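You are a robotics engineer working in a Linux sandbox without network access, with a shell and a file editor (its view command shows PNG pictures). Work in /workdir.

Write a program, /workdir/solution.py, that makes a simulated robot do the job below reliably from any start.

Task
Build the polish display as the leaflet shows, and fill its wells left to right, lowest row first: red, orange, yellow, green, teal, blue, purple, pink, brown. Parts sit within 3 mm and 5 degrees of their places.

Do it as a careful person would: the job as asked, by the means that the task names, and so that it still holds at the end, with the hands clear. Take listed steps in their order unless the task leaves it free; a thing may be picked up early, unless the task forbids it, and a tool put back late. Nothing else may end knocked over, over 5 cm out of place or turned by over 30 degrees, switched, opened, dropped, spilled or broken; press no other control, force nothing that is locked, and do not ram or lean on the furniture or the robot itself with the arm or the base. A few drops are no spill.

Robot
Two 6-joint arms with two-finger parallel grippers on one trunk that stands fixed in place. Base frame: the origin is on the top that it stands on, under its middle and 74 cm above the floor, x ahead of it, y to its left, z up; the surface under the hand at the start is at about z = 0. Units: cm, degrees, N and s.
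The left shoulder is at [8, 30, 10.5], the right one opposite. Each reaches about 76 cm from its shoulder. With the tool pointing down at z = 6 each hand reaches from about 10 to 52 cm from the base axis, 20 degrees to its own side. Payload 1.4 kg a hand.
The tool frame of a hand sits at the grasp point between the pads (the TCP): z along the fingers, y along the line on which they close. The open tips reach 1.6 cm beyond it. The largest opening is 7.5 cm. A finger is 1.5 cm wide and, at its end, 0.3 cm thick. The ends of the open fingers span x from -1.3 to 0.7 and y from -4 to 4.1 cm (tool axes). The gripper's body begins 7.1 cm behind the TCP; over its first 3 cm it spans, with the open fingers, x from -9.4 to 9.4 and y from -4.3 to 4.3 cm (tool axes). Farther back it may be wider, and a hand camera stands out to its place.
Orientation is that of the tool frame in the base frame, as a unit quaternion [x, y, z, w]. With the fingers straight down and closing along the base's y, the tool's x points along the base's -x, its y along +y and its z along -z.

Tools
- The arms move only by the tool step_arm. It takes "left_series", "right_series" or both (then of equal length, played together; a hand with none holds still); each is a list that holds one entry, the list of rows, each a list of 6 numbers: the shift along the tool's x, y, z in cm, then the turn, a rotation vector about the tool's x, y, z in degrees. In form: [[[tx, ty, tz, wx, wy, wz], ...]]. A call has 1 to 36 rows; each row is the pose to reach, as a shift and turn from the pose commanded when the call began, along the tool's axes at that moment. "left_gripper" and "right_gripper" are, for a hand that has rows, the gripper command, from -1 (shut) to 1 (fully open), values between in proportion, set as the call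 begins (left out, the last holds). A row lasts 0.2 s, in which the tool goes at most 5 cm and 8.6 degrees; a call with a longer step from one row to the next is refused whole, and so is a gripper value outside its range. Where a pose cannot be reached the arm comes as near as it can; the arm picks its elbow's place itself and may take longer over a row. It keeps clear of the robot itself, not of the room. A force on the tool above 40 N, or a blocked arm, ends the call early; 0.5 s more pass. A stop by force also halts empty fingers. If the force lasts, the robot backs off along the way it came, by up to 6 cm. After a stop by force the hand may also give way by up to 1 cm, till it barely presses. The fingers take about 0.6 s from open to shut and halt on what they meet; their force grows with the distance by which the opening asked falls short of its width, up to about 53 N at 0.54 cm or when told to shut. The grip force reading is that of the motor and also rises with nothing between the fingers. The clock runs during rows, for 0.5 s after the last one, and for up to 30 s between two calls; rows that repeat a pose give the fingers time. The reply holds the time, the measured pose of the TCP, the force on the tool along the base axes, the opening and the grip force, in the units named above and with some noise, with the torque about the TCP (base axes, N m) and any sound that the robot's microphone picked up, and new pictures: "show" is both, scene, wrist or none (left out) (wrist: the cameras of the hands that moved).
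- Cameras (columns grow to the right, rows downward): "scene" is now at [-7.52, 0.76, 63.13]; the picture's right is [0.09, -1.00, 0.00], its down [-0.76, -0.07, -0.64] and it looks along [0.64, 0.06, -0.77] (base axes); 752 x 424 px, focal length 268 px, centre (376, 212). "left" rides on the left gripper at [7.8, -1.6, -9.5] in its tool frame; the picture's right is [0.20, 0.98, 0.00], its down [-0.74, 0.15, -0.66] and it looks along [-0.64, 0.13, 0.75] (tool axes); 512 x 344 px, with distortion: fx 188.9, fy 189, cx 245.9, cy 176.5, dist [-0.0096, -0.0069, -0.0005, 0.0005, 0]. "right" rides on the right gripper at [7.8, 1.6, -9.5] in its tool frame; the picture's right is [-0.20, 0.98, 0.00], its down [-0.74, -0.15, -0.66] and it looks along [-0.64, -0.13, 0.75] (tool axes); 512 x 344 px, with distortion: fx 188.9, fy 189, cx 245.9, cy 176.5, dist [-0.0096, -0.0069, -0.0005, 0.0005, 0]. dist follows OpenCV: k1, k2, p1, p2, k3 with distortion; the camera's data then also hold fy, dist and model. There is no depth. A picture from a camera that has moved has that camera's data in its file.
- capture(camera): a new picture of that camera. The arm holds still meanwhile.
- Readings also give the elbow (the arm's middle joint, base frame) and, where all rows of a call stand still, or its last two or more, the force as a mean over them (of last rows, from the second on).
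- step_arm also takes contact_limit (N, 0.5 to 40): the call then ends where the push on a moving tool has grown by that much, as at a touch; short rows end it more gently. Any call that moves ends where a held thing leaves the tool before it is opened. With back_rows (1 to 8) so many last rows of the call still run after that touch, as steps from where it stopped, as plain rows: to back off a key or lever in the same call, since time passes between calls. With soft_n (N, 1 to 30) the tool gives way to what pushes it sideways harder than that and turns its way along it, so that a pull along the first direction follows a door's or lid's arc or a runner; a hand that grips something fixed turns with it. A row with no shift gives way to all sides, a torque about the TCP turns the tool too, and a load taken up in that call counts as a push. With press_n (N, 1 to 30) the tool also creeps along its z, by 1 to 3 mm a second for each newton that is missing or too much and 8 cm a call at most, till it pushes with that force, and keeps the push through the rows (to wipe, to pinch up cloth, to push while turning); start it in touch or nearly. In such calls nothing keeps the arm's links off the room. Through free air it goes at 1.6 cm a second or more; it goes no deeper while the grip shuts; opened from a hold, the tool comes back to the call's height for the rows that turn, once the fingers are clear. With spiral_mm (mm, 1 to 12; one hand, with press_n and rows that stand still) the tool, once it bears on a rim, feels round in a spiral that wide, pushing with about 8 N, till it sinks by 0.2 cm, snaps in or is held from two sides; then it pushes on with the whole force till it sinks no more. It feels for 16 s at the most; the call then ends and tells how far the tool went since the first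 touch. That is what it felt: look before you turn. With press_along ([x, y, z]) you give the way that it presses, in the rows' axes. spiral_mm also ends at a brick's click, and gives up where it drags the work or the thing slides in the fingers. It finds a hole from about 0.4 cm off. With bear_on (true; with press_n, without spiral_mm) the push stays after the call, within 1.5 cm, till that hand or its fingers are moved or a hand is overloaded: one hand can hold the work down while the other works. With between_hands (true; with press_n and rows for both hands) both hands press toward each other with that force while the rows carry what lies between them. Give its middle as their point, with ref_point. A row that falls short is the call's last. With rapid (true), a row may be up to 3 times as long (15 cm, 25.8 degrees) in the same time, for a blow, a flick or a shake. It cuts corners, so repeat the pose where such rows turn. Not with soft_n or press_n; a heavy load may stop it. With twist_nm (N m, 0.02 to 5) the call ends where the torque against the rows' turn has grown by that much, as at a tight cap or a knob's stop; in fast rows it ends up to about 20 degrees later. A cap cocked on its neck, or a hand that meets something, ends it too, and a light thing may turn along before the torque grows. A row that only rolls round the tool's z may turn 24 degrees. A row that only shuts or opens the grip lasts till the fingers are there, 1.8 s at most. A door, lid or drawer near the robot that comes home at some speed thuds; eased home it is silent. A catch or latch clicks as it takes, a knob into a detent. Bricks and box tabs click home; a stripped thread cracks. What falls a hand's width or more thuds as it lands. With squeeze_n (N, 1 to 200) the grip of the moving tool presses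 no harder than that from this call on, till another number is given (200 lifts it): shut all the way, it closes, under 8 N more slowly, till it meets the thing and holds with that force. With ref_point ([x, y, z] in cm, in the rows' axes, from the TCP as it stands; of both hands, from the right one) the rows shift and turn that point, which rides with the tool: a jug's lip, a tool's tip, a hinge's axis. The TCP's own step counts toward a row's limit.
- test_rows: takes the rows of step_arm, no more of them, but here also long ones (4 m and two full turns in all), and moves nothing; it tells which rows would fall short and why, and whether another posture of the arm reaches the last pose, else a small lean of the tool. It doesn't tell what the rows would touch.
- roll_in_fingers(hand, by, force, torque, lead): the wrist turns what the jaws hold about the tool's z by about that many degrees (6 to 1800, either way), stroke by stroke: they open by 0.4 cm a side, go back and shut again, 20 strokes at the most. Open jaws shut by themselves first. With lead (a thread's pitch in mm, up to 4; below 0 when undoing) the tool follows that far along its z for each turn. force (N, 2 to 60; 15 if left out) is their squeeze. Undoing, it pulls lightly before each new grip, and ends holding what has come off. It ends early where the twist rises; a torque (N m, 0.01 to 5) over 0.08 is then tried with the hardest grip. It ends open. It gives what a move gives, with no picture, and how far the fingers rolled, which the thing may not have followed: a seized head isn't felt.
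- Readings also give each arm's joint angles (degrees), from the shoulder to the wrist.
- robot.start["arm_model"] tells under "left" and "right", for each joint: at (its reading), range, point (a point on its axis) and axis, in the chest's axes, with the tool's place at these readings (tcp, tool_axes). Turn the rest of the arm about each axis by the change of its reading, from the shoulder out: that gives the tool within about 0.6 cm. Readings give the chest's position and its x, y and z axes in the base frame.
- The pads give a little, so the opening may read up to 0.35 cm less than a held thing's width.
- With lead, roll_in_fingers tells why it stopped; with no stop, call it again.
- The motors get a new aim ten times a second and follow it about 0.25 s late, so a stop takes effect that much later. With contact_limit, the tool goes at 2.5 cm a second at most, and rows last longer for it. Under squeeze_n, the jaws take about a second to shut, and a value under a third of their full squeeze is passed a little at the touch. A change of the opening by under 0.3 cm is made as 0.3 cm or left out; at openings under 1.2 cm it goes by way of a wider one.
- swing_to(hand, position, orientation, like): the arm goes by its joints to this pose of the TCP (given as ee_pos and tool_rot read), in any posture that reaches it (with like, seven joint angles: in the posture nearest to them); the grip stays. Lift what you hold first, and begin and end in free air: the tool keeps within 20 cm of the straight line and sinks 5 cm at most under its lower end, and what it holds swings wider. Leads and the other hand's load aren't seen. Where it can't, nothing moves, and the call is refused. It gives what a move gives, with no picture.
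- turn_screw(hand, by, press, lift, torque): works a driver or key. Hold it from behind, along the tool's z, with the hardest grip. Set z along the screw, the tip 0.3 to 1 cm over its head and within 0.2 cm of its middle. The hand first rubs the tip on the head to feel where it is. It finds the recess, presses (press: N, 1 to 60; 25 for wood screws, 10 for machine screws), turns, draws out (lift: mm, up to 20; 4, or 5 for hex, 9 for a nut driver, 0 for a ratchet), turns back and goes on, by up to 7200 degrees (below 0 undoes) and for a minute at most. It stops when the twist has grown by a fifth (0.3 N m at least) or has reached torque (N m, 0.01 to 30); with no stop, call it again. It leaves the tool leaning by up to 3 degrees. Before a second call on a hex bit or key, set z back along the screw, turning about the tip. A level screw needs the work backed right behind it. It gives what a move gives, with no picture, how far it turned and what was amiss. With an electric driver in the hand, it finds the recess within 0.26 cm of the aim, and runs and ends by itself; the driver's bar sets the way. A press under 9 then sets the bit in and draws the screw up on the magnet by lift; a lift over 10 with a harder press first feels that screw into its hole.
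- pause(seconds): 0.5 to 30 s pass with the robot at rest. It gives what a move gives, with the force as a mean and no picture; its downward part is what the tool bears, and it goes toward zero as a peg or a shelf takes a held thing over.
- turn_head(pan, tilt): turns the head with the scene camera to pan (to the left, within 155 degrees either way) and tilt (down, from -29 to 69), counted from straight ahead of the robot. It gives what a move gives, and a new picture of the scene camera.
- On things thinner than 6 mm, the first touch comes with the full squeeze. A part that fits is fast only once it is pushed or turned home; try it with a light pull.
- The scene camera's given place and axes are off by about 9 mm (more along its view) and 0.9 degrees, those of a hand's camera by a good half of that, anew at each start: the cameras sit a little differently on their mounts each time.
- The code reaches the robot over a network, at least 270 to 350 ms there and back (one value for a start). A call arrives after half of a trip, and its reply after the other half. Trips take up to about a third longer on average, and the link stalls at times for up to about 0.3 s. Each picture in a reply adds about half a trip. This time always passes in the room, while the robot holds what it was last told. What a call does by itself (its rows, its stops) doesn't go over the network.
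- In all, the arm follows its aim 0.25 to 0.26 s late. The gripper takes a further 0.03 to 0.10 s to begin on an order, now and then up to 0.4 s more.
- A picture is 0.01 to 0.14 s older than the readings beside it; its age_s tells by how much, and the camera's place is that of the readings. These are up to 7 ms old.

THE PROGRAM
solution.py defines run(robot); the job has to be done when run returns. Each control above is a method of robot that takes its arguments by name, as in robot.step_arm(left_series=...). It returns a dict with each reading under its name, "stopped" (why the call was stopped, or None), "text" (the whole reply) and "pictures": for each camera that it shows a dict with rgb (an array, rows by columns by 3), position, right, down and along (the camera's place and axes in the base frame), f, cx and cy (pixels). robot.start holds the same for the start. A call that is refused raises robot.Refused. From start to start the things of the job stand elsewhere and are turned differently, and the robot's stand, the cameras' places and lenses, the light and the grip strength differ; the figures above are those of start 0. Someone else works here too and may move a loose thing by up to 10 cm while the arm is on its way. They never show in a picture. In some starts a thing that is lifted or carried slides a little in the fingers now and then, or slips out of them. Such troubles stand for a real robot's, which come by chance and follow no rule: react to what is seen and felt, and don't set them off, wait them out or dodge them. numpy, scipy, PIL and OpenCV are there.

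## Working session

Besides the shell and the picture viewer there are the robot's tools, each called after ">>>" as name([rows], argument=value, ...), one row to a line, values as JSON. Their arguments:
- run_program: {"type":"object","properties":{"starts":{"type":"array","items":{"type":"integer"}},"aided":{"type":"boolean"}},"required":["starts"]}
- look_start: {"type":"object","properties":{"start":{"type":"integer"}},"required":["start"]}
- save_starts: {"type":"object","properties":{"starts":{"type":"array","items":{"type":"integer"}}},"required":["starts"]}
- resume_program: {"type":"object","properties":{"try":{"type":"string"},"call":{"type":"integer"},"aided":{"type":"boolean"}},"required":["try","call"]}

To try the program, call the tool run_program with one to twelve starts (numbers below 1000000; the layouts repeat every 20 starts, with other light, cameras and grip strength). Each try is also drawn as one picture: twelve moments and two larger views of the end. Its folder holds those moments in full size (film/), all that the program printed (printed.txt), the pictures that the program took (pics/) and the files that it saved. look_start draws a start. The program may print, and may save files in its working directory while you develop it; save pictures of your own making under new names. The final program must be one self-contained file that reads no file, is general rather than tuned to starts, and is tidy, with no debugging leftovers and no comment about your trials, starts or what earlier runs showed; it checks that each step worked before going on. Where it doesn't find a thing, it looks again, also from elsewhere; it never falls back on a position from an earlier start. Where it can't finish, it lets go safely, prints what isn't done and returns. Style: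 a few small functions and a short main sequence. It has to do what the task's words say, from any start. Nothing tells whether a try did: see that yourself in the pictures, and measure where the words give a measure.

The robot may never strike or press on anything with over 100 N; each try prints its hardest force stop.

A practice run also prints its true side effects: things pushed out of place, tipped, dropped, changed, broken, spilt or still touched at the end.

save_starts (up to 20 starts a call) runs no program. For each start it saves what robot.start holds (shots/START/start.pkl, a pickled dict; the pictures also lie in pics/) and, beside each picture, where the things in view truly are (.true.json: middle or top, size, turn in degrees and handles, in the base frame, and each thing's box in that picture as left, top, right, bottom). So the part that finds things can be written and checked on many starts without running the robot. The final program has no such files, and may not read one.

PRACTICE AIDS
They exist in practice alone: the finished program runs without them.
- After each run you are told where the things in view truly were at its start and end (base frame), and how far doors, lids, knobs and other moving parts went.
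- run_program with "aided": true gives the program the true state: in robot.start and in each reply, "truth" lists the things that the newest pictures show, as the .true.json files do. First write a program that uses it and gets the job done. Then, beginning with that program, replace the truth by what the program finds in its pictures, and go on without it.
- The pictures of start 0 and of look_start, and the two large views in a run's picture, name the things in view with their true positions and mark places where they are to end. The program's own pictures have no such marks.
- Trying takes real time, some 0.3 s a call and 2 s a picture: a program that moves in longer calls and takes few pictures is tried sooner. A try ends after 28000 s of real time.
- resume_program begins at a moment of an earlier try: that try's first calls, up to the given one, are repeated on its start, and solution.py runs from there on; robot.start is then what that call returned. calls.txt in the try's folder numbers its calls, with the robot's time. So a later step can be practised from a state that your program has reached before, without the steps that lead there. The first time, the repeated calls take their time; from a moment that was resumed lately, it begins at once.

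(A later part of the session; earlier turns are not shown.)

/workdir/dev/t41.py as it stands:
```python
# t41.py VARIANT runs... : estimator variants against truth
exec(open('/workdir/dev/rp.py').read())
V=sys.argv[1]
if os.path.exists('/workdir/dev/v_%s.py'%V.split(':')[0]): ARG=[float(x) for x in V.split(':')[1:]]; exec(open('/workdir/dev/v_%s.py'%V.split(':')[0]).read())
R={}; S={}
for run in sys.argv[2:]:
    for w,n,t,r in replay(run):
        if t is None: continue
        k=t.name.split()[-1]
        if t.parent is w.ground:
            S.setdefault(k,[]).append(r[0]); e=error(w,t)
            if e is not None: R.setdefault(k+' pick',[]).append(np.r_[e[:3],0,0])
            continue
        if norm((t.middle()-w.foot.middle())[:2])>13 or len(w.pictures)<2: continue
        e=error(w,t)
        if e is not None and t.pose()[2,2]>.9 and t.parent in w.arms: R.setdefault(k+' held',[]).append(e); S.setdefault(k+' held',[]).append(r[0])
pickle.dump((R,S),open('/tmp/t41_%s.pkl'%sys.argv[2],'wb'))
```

```bash
cd /workdir/dev/src; cat 80_* 90_*; cat ../x_dbg.py; cat ../x_h1.py ../x_resume.py ../state.py ../build.sh ../ed.py
```

```text
# ---------------------------------------------------------------- finding the parts

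TABLE = box((2, 66), (-62, 76), 0)


class Evidence:
    """A picture in the tones of a thing, with NaN where the robot or a known thing could be taken for it."""

    def __init__(self, world, picture, thing):
        self.picture, camera = picture, picture.camera.pose()
        self.eye, self.to_camera = camera[:3, 3], inv(camera)
        pixels = np.stack(np.meshgrid(*(np.arange(1., n, 4) for n in picture.size)), -1)
        rays = unit(picture.rays(pixels)) @ camera[:3, :3].T
        ends = self.eye + rays * (self.eye[2] / np.maximum(-rays[:, 2:], .1))
        alike = [t for t in world.found() if t.kind is LEAFLETS or t.tones[0] in TONES or thing.tones[0] not in TONES]
        solids = np.vstack([grown(t.solids(), .2) for t in alike] + [picture.robot()])
        covered = np.concatenate([hidden(self.eye, part, solids) for part in np.array_split(ends, 10)]).reshape(pixels.shape[:2])
        mask = cv2.resize(np.where(covered, np.nan, 0), tuple(picture.size), interpolation=cv2.INTER_NEAREST).astype(np.float32)
        mask[[0, -1]] = mask[:, [0, -1]] = np.nan
        self.images = [cv2.GaussianBlur(np.maximum(picture.tone(tone), .25), (0, 0), .8) + mask for tone in thing.tones]
        self.near_tone = cv2.dilate(np.nan_to_num(self.images[0]), np.ones((7, 7))) - (.85 if thing.tones[0] == 'white' else .6)

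    def has_tone(self, points):
        return sample(self.near_tone, self.picture.project(apply(self.to_camera, points))) > 0

    def contrast(self, poses, edges, reach):
        """For each pose of a shape, how clearly its tones end at its edges, from -1 to 1, and the share of them in view."""
        place, face1, face2, radius, tone, is_rim = edges[:, :3], edges[:, 6:9], edges[:, 9:12], edges[:, 12:13], edges[:, 13], edges[:, 14:15]
        eyes = np.einsum('nji,nj->ni', poses[:, :3, :3], self.eye - poses[:, :3, 3])
        facing1, facing2 = (eyes @ face.T - (place * face).sum(1) - norm(eyes, axis=1)[:, None] * edges[:, 15] for face in (face1, face2))
        shows = np.where(is_rim.T, facing1 > 0, facing1 * facing2 < 0)
        out = np.where(is_rim, face2, .75 * (face1 + face2))
        inner, outer = (self.picture.project(apply(self.to_camera @ poses, place + (radius + s * reach) * out)) for s in (-1, 1))
        steps = np.choose(tone.astype(int), [sample(image, inner) - sample(image, outer) for image in self.images])
        total = shows.sum(1) + 1
        return (np.tanh(4 * np.nan_to_num(steps)) * shows).sum(1) / total, (shows & ~np.isnan(steps)).sum(1) / total


def likeliest_pose(views, thing):
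    """The pose on the table at which a thing matches the evidence best."""
    kind, edges = thing.kind, thing.shape.edges
    rests = np.array(kind.rests if thing.handled or kind is BOTTLES else kind.rests[:1])
    yaw, top = (180, TRAY_TOP) if kind.loose else (25, 0)

    def poses(guesses):
        return shift(*guesses.T[:3]) @ turn(Z, guesses[:, 3]) @ rests[guesses[:, 4].astype(int)]

    def scores(guesses, reach, count):
        some, places = edges[RANDOM.permutation(len(edges))[:count]], poses(guesses)
        clear, in_view = np.sum([view.contrast(places, some, reach) for view in views], axis=0)
        return clear / (in_view + 1) - .02 * (guesses[:, 2] - top / 2) ** 2 - .02 * (guesses[:, 4] >= 1)

    batches = []
    for _ in range(20 * len(rests) if kind.loose else 8):
        guesses = RANDOM.uniform((*TABLE[:2, 0], 0, -yaw, 0), (*TABLE[:2, 1], top, yaw, len(rests)), (20000, 5))
        cores = apply(poses(guesses), thing.shape.balls[:, :3].mean(0, keepdims=True))[:, 0]
        votes = np.sum([view.has_tone(cores) for view in views], axis=0)
        guesses = guesses[votes >= max(1, (votes.max() + 1) // 2)]
        if len(guesses):
            batches.append(guesses[np.argsort(-scores(guesses, .7, 40))[:10 if kind.loose else 30]])
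    if not batches:
        return None
    guesses = np.vstack(batches)
    scatter = np.linspace(0, 1.5, 30)[:, None] * (1, 1, .5, 2 / norm(np.ptp(thing.shape.bounds[:2], axis=1)) / DEG, 0)
    for keep, reach, count in ((len(guesses), 0, 200), (120, .7, 70), (50, .6, 120), (20, .5, 200), (8, .4, 300), (4, .4, 400)):
        tries = guesses[:keep, None] + RANDOM.normal(size=(30, 5))[:30 if reach else 1] * scatter[:30 if reach else 1] * reach
        if kind is SHELVES and reach:
            tries[:, -2:] = guesses[:keep, None]
            tries[:, -2:, :2] += poses(guesses[:keep])[:, None, :2, 1] * np.array(WELL_Y[::2])[:, None]
        score = scores(tries.reshape(-1, 5), reach or .7, count).reshape(len(tries), -1)
        order = np.argsort(-score.max(1))
        guesses = tries[order, score.argmax(1)[order]]
    return poses(guesses)[0]


def detect(world, pictures, thing):
    """Looks for a thing all over some pictures. One picture vouches for a white thing; others need two from different sides."""
    views = [Evidence(world, picture, thing) for picture in pictures]
    T = likeliest_pose(views, thing)
    if T is None:
        return
    middle, witnesses = apply(T, thing.shape.middle), []
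    for view in views:
        clear, in_view = np.ravel(view.contrast(T[None], thing.shape.edges, .4))
        if clear > (.5 if thing.kind is SHELVES else .3):
            witnesses.append(view)
    if not witnesses:
        return
    thing.hint, rays = middle, unit(middle - [view.eye for view in witnesses])
    if thing.tones[0] == 'white' or (rays @ rays.T).min() < np.cos(20 * DEG):
        camera, before = witnesses[-1].picture.camera, world.filter.save()
        thing.reset(camera, inv(camera.pose()) @ T, spread(.6, 4))
        thing.attach(world.ground)
        loose = thing.kind.loose
        lying = thing.doubt(spread((9, 9, .5 if loose else .05), (*thing.kind.slant, 90)), shift(*middle) @ turn(Z, np.arctan2(-T[0, 1], T[1, 1]) / DEG))
        world.filter.tie(thing, world.ground, shift(z=TRAY_TOP / 2 * loose - apply(T, thing.shape.balls[:, :3])[:, 2].min()) @ T, lying)
        thing.found = max(world.fit(view.picture, thing, world.edges_in_view(view.picture, thing), thing.tones) for view in witnesses[::-1]) > SEEN
        if not thing.found or world.clashes(thing):
            world.filter.restore(before)


def peer(arm, spot, pictures):
    """Takes a picture of a spot with a hand's camera, from above and from a new side; None if it can't get there."""
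    world = arm.world
    joints = viewpoints(arm, spot, 22, 42, 8000)
    joints = joints[room_at(arm, joints, obstacles(arm), arm.opening) > 2.9]
    if arm.held or not len(joints):
        return None
    eyes = (arm.frames(joints)[6] @ CAMERA_MOUNT[arm.side])[:, :3, 3]
    rays, earlier = unit(spot - eyes), unit(spot - [picture.camera.pose()[:3, 3] for picture in pictures])
    goal = joints[(np.maximum((rays @ earlier.T).max(1), .85) + .4 * rays[:, 2] + norm(joints - REST[arm.side], axis=1) / 1500).argmin()]
    try:
        make_way(world.other(arm), arm.solids(goal))
        travel(arm, goal)
    except Trouble:
        return None
    world.look([arm])
    return world.pictures[arm]


def overview(world, pan):
    """Takes a picture with the head's camera."""
    world.take(world.robot.turn_head(pan=pan, tilt=55))
    world.observe()
    return world.pictures[world.head]


def search_pictures(world, pictures):
    """Takes pictures from more and more places, mostly of the spots where the missing things seem to be."""
    for arm in world.arms:
        if not arm.held:
            travel(arm, REST[arm.side])
    for pan in (20, -15, 0, 40, -35):
        if len(pictures) < 2 or not world.foot.found:
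            yield overview(world, pan)
    if not world.foot.found:
        raise Trouble('the foot is nowhere to be seen')
    for arm in world.arms:
        if not arm.aligned:
            arm.aligned = True
            yield peer(arm, world.foot.middle() + 8 * arm.side * Y, pictures)
    for attempt in range(12):
        hints = [thing.hint for thing in world.things if not thing.found and thing.hint is not None]
        spot = hints[attempt % len(hints)] if hints and attempt % 3 < 2 else world.foot.middle() + RANDOM.uniform((-20, -50, 2), (15, 45, 2))
        near, far = world.arms[::1 if spot[1] > 0 else -1]
        yield peer(near, spot, pictures) or peer(far, spot, pictures)


def search(world):
    """Looks for the missing things until all are found, or there is nowhere left to look from."""
    pictures, count = [], len(world.filter.blocks)
    try:
        for picture in filter(None, search_pictures(world, pictures)):
            picture.camera = Frame(picture.camera, np.eye(4), spread(0, 0))
            picture.camera.attach(world.ground)
            pictures.append(picture)
            for thing in world.things:
                if not thing.found:
                    detect(world, pictures[:2] + pictures[2:][-4:], thing)
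            if world.found() == world.things:
                break
    finally:
        world.filter.truncate(count)
    world.stale = False
    for thing in world.things:
        if thing.kind.loose and thing.parent is world.ground:
            thing.loosen(spread(.2, 1))


def survey(world):
    """Learns how the hands' cameras sit, lifts the hands out of the way and finds the parts."""
    for arm in world.arms:
        world.calibrate(arm)
    for arm in world.arms:
        arm.move(shift(0, -2 * arm.side, 6) @ arm.pose() @ turn(Y, -20))
    world.surveying = True
    search(world)
    world.surveying = False


# ---------------------------------------------------------------- the job

COLOURS = 'red', 'orange', 'yellow', 'green', 'teal', 'blue', 'purple', 'pink', 'brown'
TRIES = 6


def list_steps(world):
    """The leaflet's steps in their order, each as the parts that can go on a seat, and that seat on the foot."""
    world.add('leaflet', LEAFLETS, 'white')
    world.foot = world.add('foot', FEET, 'white')
    panels = [world.add('side panel', PANELS, 'black') for _ in range(2)]
    shelves = [world.add('shelf', SHELVES, 'white') for _ in range(3)]
    rail, *rows, top = (shift(x, 0, SLOT_FLOOR + height) for _, _, height, x, _, _ in STEPS)
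    wells = [row @ shift(0, y, WELL_FLOOR) for row in rows for y in WELL_Y]
    return ([(panels, shift(0, y, SLOT_FLOOR)) for y in (SLOT_Y, -SLOT_Y)] + [(shelves, row) for row in rows]
            + [([world.add('rail', RAILS, 'gold')], rail)]
            + [([world.add(colour + ' bottle', BOTTLES, colour, 'gold')], well) for colour, well in zip(COLOURS, wells)]
            + [([world.add('header', HEADERS, 'rose')], top)])


def install(world, things, seat):
    """Gets one of these things on the seat, and tries again after each trouble."""
    troubles = 0
    while not any(thing.seat is seat for thing in things):
        loose = [thing for thing in things if thing.seat is None]
        thing = loose[0]
        try:
            if world.stale or not any(thing.found for thing in loose):
                search(world)
            thing = min(loose, key=lambda t: (not t.found, t.parent not in world.arms, t.middle()[1] + 10 * t.misses))
            if not thing.found:
                raise Trouble(f'the {thing.name} is nowhere to be seen')
            advance(world, thing, seat)
        except (Trouble, world.robot.Refused) as trouble:
            thing.misses, troubles = thing.misses + 1, troubles + 1
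            if troubles == TRIES:
                raise Trouble(trouble)
            print(f'Trying again: {trouble}.')


def clear_hands(world):
    for arm in world.arms:
        if arm.held:
            put_down(arm)
    for arm in world.arms:
        travel(arm, REST[arm.side])


def run(robot):
    world = World(robot)
    steps = list_steps(world)
    try:
        survey(world)
        for things, seat in steps:
            install(world, things, seat)
    except (Trouble, robot.Refused) as trouble:
        print(f'Giving up: {trouble}.')
    try:
        clear_hands(world)
    except (Trouble, robot.Refused) as trouble:
        print(f'The hands are not parked: {trouble}.')
    missing = [thing.name for thing in world.things if thing.kind.loose and thing.seat is None]
    print('Not in place: ' + ', '.join(missing) + '.' if missing else 'The display is built and filled.')
# ---- dev only: logging, overlays, recording
import pickle, time
np.set_printoptions(precision=2,suppress=True,linewidth=170)
class Rec:
    """records all replies, so that they can be played again offline"""
    def __init__(s,robot): s.robot=robot; s.start=robot.start; s.Refused=robot.Refused; s.n=0; s.log=[('start',{},robot.start)]; s.truth=robot.start.get('truth') or []; s.last=robot.start
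    def __getattr__(s,name):
        def call(**k):
            r=getattr(s.robot,name)(**k); s.n+=1; s.last=r
            if r.get('truth'): s.truth=r['truth']
            if r['stopped']: say('STOP',r['stopped'][:90])
            s.log.append((name,k,{a:b for a,b in r.items()} if KEEP else None)); return r
        return call
KEEP=True; W=[None]; LOGF=open('log.txt','w'); T0=time.time()
def say(*a,loud=False):
    t='[%d] '%(W[0].robot.n if W[0] else 0)+' '.join(map(str,a)); LOGF.write(t+'\n'); LOGF.flush()
    if loud: print(t)
def tru(thing):
    key={'side panel':'panel'}.get(thing.name,thing.name.split()[0]+(' gel' if thing.kind is BOTTLES else ''))
    c=[t for t in W[0].robot.truth if key in t['name']]
    if not c: return '-'
    m=thing.middle(); t=min(c,key=lambda t:norm(m-t['centre']))
    return 'T%s y%d t%d d%s t%d'%(t['centre'],t['yaw'],t['tilt'],(m-t['centre']).round(2),np.degrees(np.arccos(np.clip(thing.pose()[2,2],-1,1))))
def st(T): return str((to_step(T)/spread(1,1)).round(2))
_fit=World.fit
def _dfit(self,picture,frame,edges,tones,least=SEEN):
    share=_fit(self,picture,frame,edges,tones,least)
    if len(edges)>=15: picture.__dict__.setdefault('marks',[]).append((getattr(frame,'name','?'),share,frame,edges))
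    return share
World.fit=_dfit
def draw(p,name,flip,k=2):
    im=cv2.resize((255*(np.clip(p.rgb[...,::-1],0,255)/255.)**.75).astype(np.uint8),None,fx=k,fy=k,interpolation=cv2.INTER_CUBIC)
    for _,share,frame,edges in {m[2]:m for m in getattr(p,'marks',[])}.values():
        b=p.project(apply(inv(p.camera.pose())@frame.pose(),edges[:,:3]))
        for q in b: cv2.circle(im,tuple(int(round(v*16)) for v in np.clip((q+.5)*k-.5,-9e3,9e3)),10,(0,0,255) if share>SEEN else (255,0,255),-1,cv2.LINE_AA,4)
    if flip: im=cv2.rotate(im,cv2.ROTATE_180)
    cv2.putText(im,name,(5,22),0,.7,(0,200,0),2); cv2.imwrite('d'+name+'.jpg',im,[1,88])
def dump(w):
    for key,p in w.pictures.items():
        draw(p,'%03d_%s'%(w.robot.n,getattr(key,'name','scene')),key is not w.head)
        say('  see',getattr(key,'name','scene'),' '.join('%s %.2f'%(m[0].split()[0][:4],m[1]) for m in getattr(p,'marks',[])))
_look=World.look
def _dlook(self,arms,target=None,good=.7):
    r=_look(self,arms,target,good); dump(self)
    if target: say('   target',target.name,np.round(r,2),tru(target))
    return r
World.look=_dlook
_wi=World.__init__
def _dwi(self,robot): _wi(self,Rec(robot)); W[0]=self
World.__init__=_dwi
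_det=detect
def detect(world,pictures,thing):
    t0=time.time(); _det(world,pictures,thing)
    say('  detect',thing.name,'FOUND '+tru(thing) if thing.found else 'hint %s'%thing.hint,' '.join('%.2f/%.2f'%v for v in getattr(thing,'log',[])),'%.1fs'%(time.time()-t0))
    if thing.found:
        for key,p in world.pictures.items(): draw(p,'%03d_%s'%(world.robot.n,getattr(key,'name','scene')),key is not world.head)
def save(): pickle.dump(W[0].robot.log,open('rec.pkl','wb'))
def gname(g): G=g['pose']; return '%s%.1f/%d@(%.1f,%.1f,%.1f)'%('' if g['flat'] else 'c',g['width'],round(np.degrees(np.arccos(np.clip(-G[2,2],-1,1)))),*G[:3,3])
def wrap(name,before,after=None):
    f=globals()[name]
    def g(*a,**k):
        if before: say(name,before(*a,**k))
        t0=time.time()
        try: r=f(*a,**k)
        except Trouble as e: say('  !!',name,e); raise
        if after: say('  ->',name,after(r,*a,**k),'%.0fs'%(time.time()-t0))
        return r
    globals()[name]=g
if 'close_in' in globals():
    wrap('close_in',lambda arm,thing,grip:'%s %s %s'%(arm.name,thing.name,gname(grip)),lambda r,arm,thing,grip:'w %.2f err %s %s'%(arm.opening,st(inv(grip['pose'])@inv(thing.pose())@arm.pose()),tru(thing)))
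    wrap('insert',lambda arm,seat,way:'%s %s'%(arm.name,arm.held.name))
    wrap('misfit',None,lambda r,world,thing,seat:'%s %s %s'%(np.round(r,2),st(inv(seat)@inv(world.foot.pose())@thing.pose()),tru(thing)))
    wrap('plan_pick',None,lambda r,*a:r[0].name+' '+gname(r[1]))
    wrap('hand_over',lambda giver,joints,grip:'%s %s'%(giver.name,joints.round(0)))
    wrap('confirm',None,lambda r,*a:'OK'); wrap('put_down',lambda arm:arm.name)
    def print(*a): say(*a,loud=False); __builtins__['print'](('[%d] '%W[0].robot.n)+' '.join(map(str,a))) if isinstance(__builtins__,dict) else __builtins__.print(('[%d] '%W[0].robot.n)+' '.join(map(str,a)))
    _run=run
    def run(robot):
        try: _run(robot)
        finally:
            print('seated',sum(t.seat is not None for t in W[0].things),'misses',sum(t.misses for t in W[0].things),'clock',W[0].robot.last.get('clock'),'real %.0f'%(time.time()-T0))
            if KEEP: save()
# ---- event script for offline replay of the estimator
import io
EV=[]; DEPTH=[0]
KINDS=dict(LEAFLETS=LEAFLETS,FEET=FEET,PANELS=PANELS,SHELVES=SHELVES,RAILS=RAILS,HEADERS=HEADERS,BOTTLES=BOTTLES)
def objs(w): return [w,w.ground,w.neck,w.head,w.filter,w.robot]+[x for a in w.arms for x in (a,a.stand,a.mount,a.camera)]+w.things
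def enc(x):
    w=W[0]
    for i,o in enumerate(objs(w)):
        if o is x: return ('@obj',i)
    for n,k in KINDS.items():
        if x is k: return ('@kind',n)
        if x is k.shape: return ('@shape',n)
    if isinstance(x,Picture): return None
    if isinstance(x,dict): return {a:enc(b) for a,b in x.items() if a not in ('pictures','blocks')}
    if isinstance(x,(list,tuple)): return type(x)(enc(b) for b in x)
    return x.copy() if isinstance(x,(np.ndarray,np.void)) else x
def snapshot(): w=W[0]; EV.append(('snap',w.robot.n,[enc(vars(o)) if o is not w.robot else None for o in objs(w)]))
def spy(cls,name):
    f=getattr(cls,name)
    def g(self,*a,**k):
        if not DEPTH[0] and W[0] and W[0].things and not W[0].surveying:
            EV.append((name,W[0].robot.n,enc(self),() if name=='take' else enc(a),enc(k),[t.seat for t in W[0].things]))
        DEPTH[0]+=1
        try: return f(self,*a,**k)
        finally: DEPTH[0]-=1
    setattr(cls,name,g)
for c,names in ((World,'take observe lose'),(Arm,'hold release shake'),(Frame,'loosen reset attach')):
    for n in names.split(): spy(c,n)
_search=search
def search(world):
    say('search'); DEPTH[0]+=1
    try: _search(world)
    finally: DEPTH[0]-=1; snapshot()
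def save(): pickle.dump(W[0].robot.log,open('rec.pkl','wb')); pickle.dump(EV,open('events.pkl','wb'))
KEEP=False
def hway(lean,amp,inset=.3,tilt=14,zs=(1.05,1,.9,.8),push=.5):
    """lean>0: the +y end is lower"""
    K=[(-inset,0,2.8,0,-tilt,0),(-inset,0,zs[0],0,-tilt,0),(-inset,amp,zs[1],0,-tilt,0),(-inset,-amp,zs[2],0,-tilt,0),(-inset,.67*amp,zs[3],0,-tilt,0),(-inset,0,zs[3],0,-tilt,0),
       (push,0,.7,0,-tilt,.7),(push,0,.6,0,-tilt,-.7),(.4,0,.4,0,-2,0),(0,0,-.1,0,-1.5,0)]
    K=np.array(K,float); K[:,3]=-lean
    return keyed((-.4,-8.8*np.sign(lean),0),K)
VARIANTS={'l2':hway(2,.6),'l3.5':hway(3.5,.6),'l2.5a1':hway(2.5,1.,inset=.4,zs=(1.15,1.1,1,1),push=.7),'base':hway(0,.6)}
def run(robot):
    w,steps=resumed(robot,STATE); seat=steps[-1][1]; thing=w.things[-1]; arm=thing.parent; R={}
    flip=turn(Z,180) if (inv(w.foot.pose())@arm.frames(arm.solve(site(w,seat)@inv(thing.local)))[6])[1,2]*arm.side>0 or arm.joint_room(arm.solve(site(w,seat)@inv(thing.local)))<0 else np.eye(4)
    try:
      for rep in range(REPS):
        for name,way in VARIANTS.items():
            way=way@flip; line_up(arm,seat,way)
            err=shift(*RANDOM.normal(size=3)*.08)@about((0,-6,0),turn(Z,RANDOM.normal()*.3))
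            keys=site(w,seat)@err@way@inv(thing.local)
            arm.follow([T for pair in zip(keys,keys[1:]) for T in between(*pair,.25,1.5)],pressing=True,contact_limit=25)
            for part in w.display()[1:]: part.loosen(spread((0,.1,0),(.5,0,0)) if part.kind is PANELS else spread((0,.15,0),0))
            thing.loosen(spread((.15,.03,.15),(1.5,2.5,1.5)),arm.pose()); w.look(w.arms,thing)
            E=inv(site(w,seat))@thing.pose()@flip; ends=apply(E,[(0,-8.8,0),(0,8.8,0)])-[(0,-8.8,0),(0,8.8,0)]
            ok=ends[:,2].max()<.7; R.setdefault(name,[]).append(int(ok))
            say(name,'OK ' if ok else 'BAD',ends[0].round(2),ends[1].round(2),'err',err[:3,3].round(2),'pivot %.0f'%gap(inv(thing.local),arm.grip['pose'])[1],loud=True)
            arm.move(shift(z=3.5)@arm.pose())
    finally: print(R)
# ---- dev only: start from a dumped state
def resumed(robot,path):
    w=World(robot); steps=list_steps(w); set_state(w,pickle.load(open(path,'rb'))); w.surveying=False
    for things,seat in steps:
        for t in things:
            if t.seat is not None and np.allclose(t.seat,seat): t.seat=seat
    for a in w.arms: a.read(robot.start); a.command=a.reading; a.free_moves=0; a.pressing=False
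    snapshot(); w.look(w.arms); return w,steps
# ---- dev only: restoring a World from a snapshot (needs src)
import pickle
KINDS=dict(LEAFLETS=LEAFLETS,FEET=FEET,PANELS=PANELS,SHELVES=SHELVES,RAILS=RAILS,HEADERS=HEADERS,BOTTLES=BOTTLES)
def objs(w): return [w,w.ground,w.neck,w.head,w.filter,w.robot]+[x for a in w.arms for x in (a,a.stand,a.mount,a.camera)]+w.things
def enc_(w,x):
    for i,o in enumerate(objs(w)):
        if o is x: return ('@obj',i)
    for n,k in KINDS.items():
        if x is k: return ('@kind',n)
        if x is k.shape: return ('@shape',n)
    if isinstance(x,Picture): return None
    if isinstance(x,dict): return {a:enc_(w,b) for a,b in x.items() if a not in ('pictures','blocks','lens')}
    if isinstance(x,(list,tuple)): return type(x)(enc_(w,b) for b in x)
    return x.copy() if isinstance(x,(np.ndarray,np.void)) else x
def dec(w,x):
    if isinstance(x,tuple) and len(x)==2 and isinstance(x[0],str) and x[0][:1]=='@':
        return objs(w)[x[1]] if x[0]=='@obj' else KINDS[x[1]] if x[0]=='@kind' else KINDS[x[1]].shape
    if isinstance(x,dict): return {a:dec(w,b) for a,b in x.items() if a!='lens'}
    if isinstance(x,(list,tuple)): return type(x)(dec(w,b) for b in x)
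    return x.copy() if isinstance(x,np.ndarray) else x
def get_state(w): return [enc_(w,vars(o)) if o is not w.robot else None for o in objs(w)]
def set_state(w,S):
    D=[dec(w,s) for s in S]
    for o,d in zip(objs(w),D):
        if d is not None: vars(o).update(d)
#!/bin/bash
# build.sh [extra files] -> solution.py
cd /workdir; cat dev/src/*.py "$@" > solution.py; python3 -c "import ast;ast.parse(open('solution.py').read())"
def sub(path, old, new):
    path=__import__('glob').glob('/workdir/dev/src/%s*'%path)[0] if '/' not in path else path
    s=open(path).read(); assert s.count(old)==1,(path,old,s.count(old)); open(path,'w').write(s.replace(old,new))
def block(path, first, upto, new):
    """replace from the text `first` up to (not including) the text `upto` (None = end)"""
    path=__import__('glob').glob('/workdir/dev/src/%s*'%path)[0] if '/' not in path else path
    s=open(path).read(); assert s.count(first)==1,(path,first,s.count(first)); a=s.index(first); b=s.index(upto,a+1) if upto else len(s)
    open(path,'w').write(s[:a]+new+s[b:])
```

```bash
cd /workdir; grep -n "rec.pkl" dev/*.py dev/*.sh | cut -c1-170; for r in runs/025_start* runs/026_start*; do echo $r; cat $r/printed.txt | cut -c1-130 | head -14; done; ls state_* dev/state_* 2>/dev/null; df -h /workdir | tail -1; free -m
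```

```text
dev/rp.py:21:    return pickle.load(open(d+'/rec.pkl','rb')),pickle.load(open(d+'/events.pkl','rb'))
dev/t21.py:15:    for x in pickle.load(open(f'runs/019_start{s}/rec.pkl','rb'))[2:5]: add(x['pictures']['scene'],truth(s))
dev/t22.py:15:    for x in pickle.load(open(f'runs/019_start{s}/rec.pkl','rb'))[2:5]: add(x['pictures']['scene'],truth(s))
dev/t24.py:2:s=int(sys.argv[1]); d=pickle.load(open(f'runs/019_start{s}/rec.pkl','rb'))[3]['pictures']['scene']; p=Picture(d,None)
dev/t25.py:4:    rec=pickle.load(open(f'runs/019_start{s}/rec.pkl','rb')); r=R(); r.start=rec[0]; w=World(r); list_steps(w); w.take(rec[k]); return w
dev/t28.py:2:r=pickle.load(open('runs/021_start2/rec.pkl','rb')); x=r[-1][2]; print(x['stopped'],x['left_ee_pos'],x['left_elbow'],x['left_joint angles'])
dev/t30.py:2:r=pickle.load(open('runs/021_start2/rec.pkl','rb')); ims=[]
dev/t31.py:4:    rec=pickle.load(open(f'runs/{run}_start{s}/rec.pkl','rb')); w=truth_world(rec[0][2],truth(s))
dev/t32.py:4:    rec=pickle.load(open(f'runs/{run}_start{s}/rec.pkl','rb')); w=truth_world(rec[0][2],truth(s))
dev/t33.py:2:rec=pickle.load(open('runs/023_start0/rec.pkl','rb')); ims=[]
dev/t36.py:2:rec=pickle.load(open('runs/023_start0/rec.pkl','rb'))
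dev/t37.py:2:rec=pickle.load(open('runs/023_start0/rec.pkl','rb'))
dev/x_dbg.py:57:def save(): pickle.dump(W[0].robot.log,open('rec.pkl','wb'))
dev/x_dbg.py:116:def save(): pickle.dump(W[0].robot.log,open('rec.pkl','wb')); pickle.dump(EV,open('events.pkl','wb'))
dev/x_rec.py:15:    pickle.dump([{k:v for k,v in r.items()} for r in rec], open('rec.pkl','wb'))
runs/025_start0
[53] Trying again: the side panel is not where it was.
[81] Trying again: the side panel did not go in.
[94] Trying again: the side panel did not go in.
[102] Trying again: the side panel did not go in.
[129] Trying again: the left arm was stopped on its way.
[225] Trying again: the rail does not sit right.
[225] Trying again: no grip fits the rail.
[225] Trying again: no grip fits the rail.
[225] Trying again: no grip fits the rail.
[225] Trying again: no grip fits the rail.
[225] Giving up: no grip fits the rail.
[227] Not in place: rail, red bottle, orange bottle, yellow bottle, green bottle, teal bottle, blue bottle, purple bottle, pink bo
[227] seated 5 misses 11 clock 704.5 real 382
runs/025_start1
[50] Trying again: the side panel is not where it was.
[329] Trying again: that grip no longer fits the blue bottle.
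[365] Trying again: the fingers met something at the purple bottle.
[407] Trying again: the pink bottle did not go in.
[420] Trying again: the pink bottle did not go in.
[428] Trying again: the pink bottle did not go in.
[436] Trying again: the pink bottle did not go in.
[444] Trying again: the pink bottle did not go in.
[455] Giving up: the pink bottle did not go in.
[464] Not in place: pink bottle, brown bottle, header.
[464] seated 13 misses 9 clock 1378.6 real 754
runs/025_start2
[477] The display is built and filled.
[477] seated 16 misses 0 clock 1346.8 real 735
runs/025_start3
[232] Trying again: the orange bottle did not go in.
[244] Trying again: the orange bottle did not go in.
[252] Trying again: the orange bottle did not go in.
[268] Trying again: that grip no longer fits the yellow bottle.
[400] Trying again: the purple bottle did not go in.
[408] Trying again: the purple bottle did not go in.
[416] Trying again: the purple bottle did not go in.
[424] Trying again: the purple bottle did not go in.
[432] Trying again: the purple bottle did not go in.
[446] Giving up: the purple bottle did not go in.
[455] Not in place: purple bottle, pink bottle, brown bottle, header.
[455] seated 12 misses 10 clock 1296.7 real 738
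runs/026_start4
[168] Trying again: the red bottle is not where it was.
[451] Trying again: the header did not go in.
[460] Trying again: the header did not go in.
[487] The display is built and filled.
[487] seated 16 misses 3 clock 1543.9 real 1178
runs/026_start5
runs/026_start6
runs/026_start7
[507] Trying again: the header did not go in.
[522] The display is built and filled.
[522] seated 16 misses 1 clock 1596.0 real 1200
runs/026_start8
[104] Trying again: that grip no longer fits the shelf.
[304] Trying again: that grip no longer fits the teal bottle.
[403] Trying again: the pink bottle is not where it was.
[514] The display is built and filled.
[514] seated 16 misses 3 clock 1626.3 real 1191
runs/026_start9
[470] Trying again: the header did not go in.
[483] Trying again: the header did not go in.
[492] Trying again: the header did not go in.
[505] Trying again: the header did not go in.
[524] The display is built and filled.
[524] seated 16 misses 4 clock 1574.3 real 1221
state_026_start7_490.pkl
state_026_start9_451.pkl
/dev/vda        252G  4.8G   77G   6% /
               total        used        free      shared  buff/cache   available
Mem:            3984         349        3349          13         513        3635
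Swap:              0           0           0
```

```bash
cd /workdir; cat dev/rp.py dev/dump.py dev/cmp.sh; cat /tmp/cfg.py
```

```text
# offline replay of the estimator: exec this, then  for w,n,target,res in replay('026_start4'): ...
exec(open('/workdir/dev/lib.py').read()); exec(open('/workdir/dev/state.py').read())
class Dummy:
    def __init__(s,start): s.start=start
_fit=World.fit
def _dfit(self,picture,frame,edges,tones,least=SEEN):
    share=_fit(self,picture,frame,edges,tones,least)
    if len(edges)>=15: picture.__dict__.setdefault('marks',[]).append((getattr(frame,'name','?'),share,frame,edges))
    return share
World.fit=_dfit
def overlay(p,name='',k=2,flip=True):
    im=cv2.resize((255*(np.clip(p.rgb[...,::-1],0,255)/255.)**.75).astype(np.uint8),None,fx=k,fy=k,interpolation=cv2.INTER_CUBIC)
    for _,share,frame,edges in {m[2]:m for m in getattr(p,'marks',[])}.values():
        b=p.project(apply(inv(p.camera.pose())@frame.pose(),edges[:,:3]))
        for q in b: cv2.circle(im,tuple(int(round(v*16)) for v in np.clip((q+.5)*k-.5,-9e3,9e3)),10,(0,0,255) if share>SEEN else (255,0,255),-1,cv2.LINE_AA,4)
    if flip: im=cv2.rotate(im,cv2.ROTATE_180)
    cv2.putText(im,name,(5,22),0,.7,(0,200,0),2); return im
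def shares(w): return ' | '.join(getattr(k,'name','scene')[0]+': '+' '.join('%s %.2f'%(m[0][:4],m[1]) for m in getattr(p,'marks',[])) for k,p in w.pictures.items())
def load_run(run):
    d=glob.glob('/workdir/runs/'+run+'*')[0]
    return pickle.load(open(d+'/rec.pkl','rb')),pickle.load(open(d+'/events.pkl','rb'))
def replay(run,first=0,last=9999,before=None):
    """yields after each observe; w.truth is the newest truth"""
    L,EV=load_run(run); w=World(Dummy(L[0][2])); w.steps=list_steps(w); w.L=L; w.truth=[]
    at=max([i for i,e in enumerate(EV) if e[0]=='snap' and e[1]<=first] or [0])
    for e in EV[at:]:
        if e[1]>last: break
        if e[0]=='snap': set_state(w,e[2]); continue
        name,n,o,a,k,seats=e; o,a,k=dec(w,o),dec(w,a),dec(w,k)
        for t,s in zip(w.things,seats): t.seat=s
        if name=='take':
            w.take(L[n][2]); w.truth=L[n][2].get('truth') or w.truth; continue
        if name=='release' and not o.held: continue
        if name=='observe' and before: before(w,n,a)
        r=getattr(o,name)(*a,**k)
        if name=='observe': yield w,n,a[0] if a else None,r
    w.done=True; yield w,-1,None,None
def true_of(w,thing,truth=None):
    key={'side panel':'panel'}.get(thing.name,thing.name.split()[0]+(' gel' if thing.kind is BOTTLES else ''))
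    return min((t for t in truth or w.truth if key in t['name']),key=lambda t:norm(thing.middle()-t['centre']),default=None)
def error(w,thing):
    """error of the centre (foot axes) and the yaw, relative to the foot"""
    t=true_of(w,thing); f=true_of(w,w.foot) or true_of(w,w.foot,w.L[0][2]['truth'])
    if t is None or norm(thing.middle()-t['centre'])>4: return None
    F=shift(*f['centre'])@turn(Z,f['yaw']+90)@shift(z=-.9); E=inv(w.foot.pose())@thing.pose()
    d=apply(E,thing.shape.middle)-apply(inv(F),t['centre'])
    yaw=np.degrees(np.arctan2(-E[0,1],E[1,1]))-(t['yaw']-f['yaw'])
    return np.r_[d,(yaw+45)%90-45,np.degrees(np.arccos(np.clip(E[2,2],-1,1)))-t['tilt']]
# dump.py RUN CALL -> /workdir/state.pkl
exec(open('/workdir/dev/rp.py').read())
for w,n,t,r in replay(sys.argv[1],0,int(sys.argv[2])): pass
pickle.dump(get_state(w),open('/workdir/state_%s_%s.pkl'%(sys.argv[1],sys.argv[2]),'wb')); print([(t.name,t.seat is not None) for t in w.things if t.kind.loose and t.seat is None],[a.held and a.held.name for a in w.arms])
#!/bin/bash
# cmp.sh VARIANT...   (RUNS_A / RUNS_B in env)
export OMP_NUM_THREADS=1 OPENBLAS_NUM_THREADS=1; cd /workdir
A=${RUNS_A:-"026_start4 026_start7"}; B=${RUNS_B:-"026_start8 026_start9"}
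for v in "$@"; do rm -f /tmp/t41_*.pkl; (python3 dev/t41.py $v $A & python3 dev/t41.py $v $B; wait); echo "== $v"; python3 - <<'PY'
import glob,pickle,numpy as np
np.set_printoptions(precision=2,suppress=True,linewidth=170); R={};S={}
for f in glob.glob('/tmp/t41_*.pkl'):
    r,s=pickle.load(open(f,'rb'))
    for k in r: R.setdefault(k,[]).extend(r[k])
    for k in s: S.setdefault(k,[]).extend(s[k])
for k,v in sorted(R.items()):
    v=np.array(v); d=np.linalg.norm(v[:,:3],axis=1); s=S.get(k) or S.get(k.split()[0])
    if len(v)>6: print('  %-12s n%3d rms'%(k,len(v)),np.sqrt((v**2).mean(0)),'d p50 %.2f p90 %.2f max %.2f'%(*np.percentile(d,[50,90]),d.max()),'share p10 %.2f p50 %.2f'%tuple(np.percentile(s,[10,50])))
PY
done
STATE='/workdir/state_026_start9_451.pkl'; REPS=4
```

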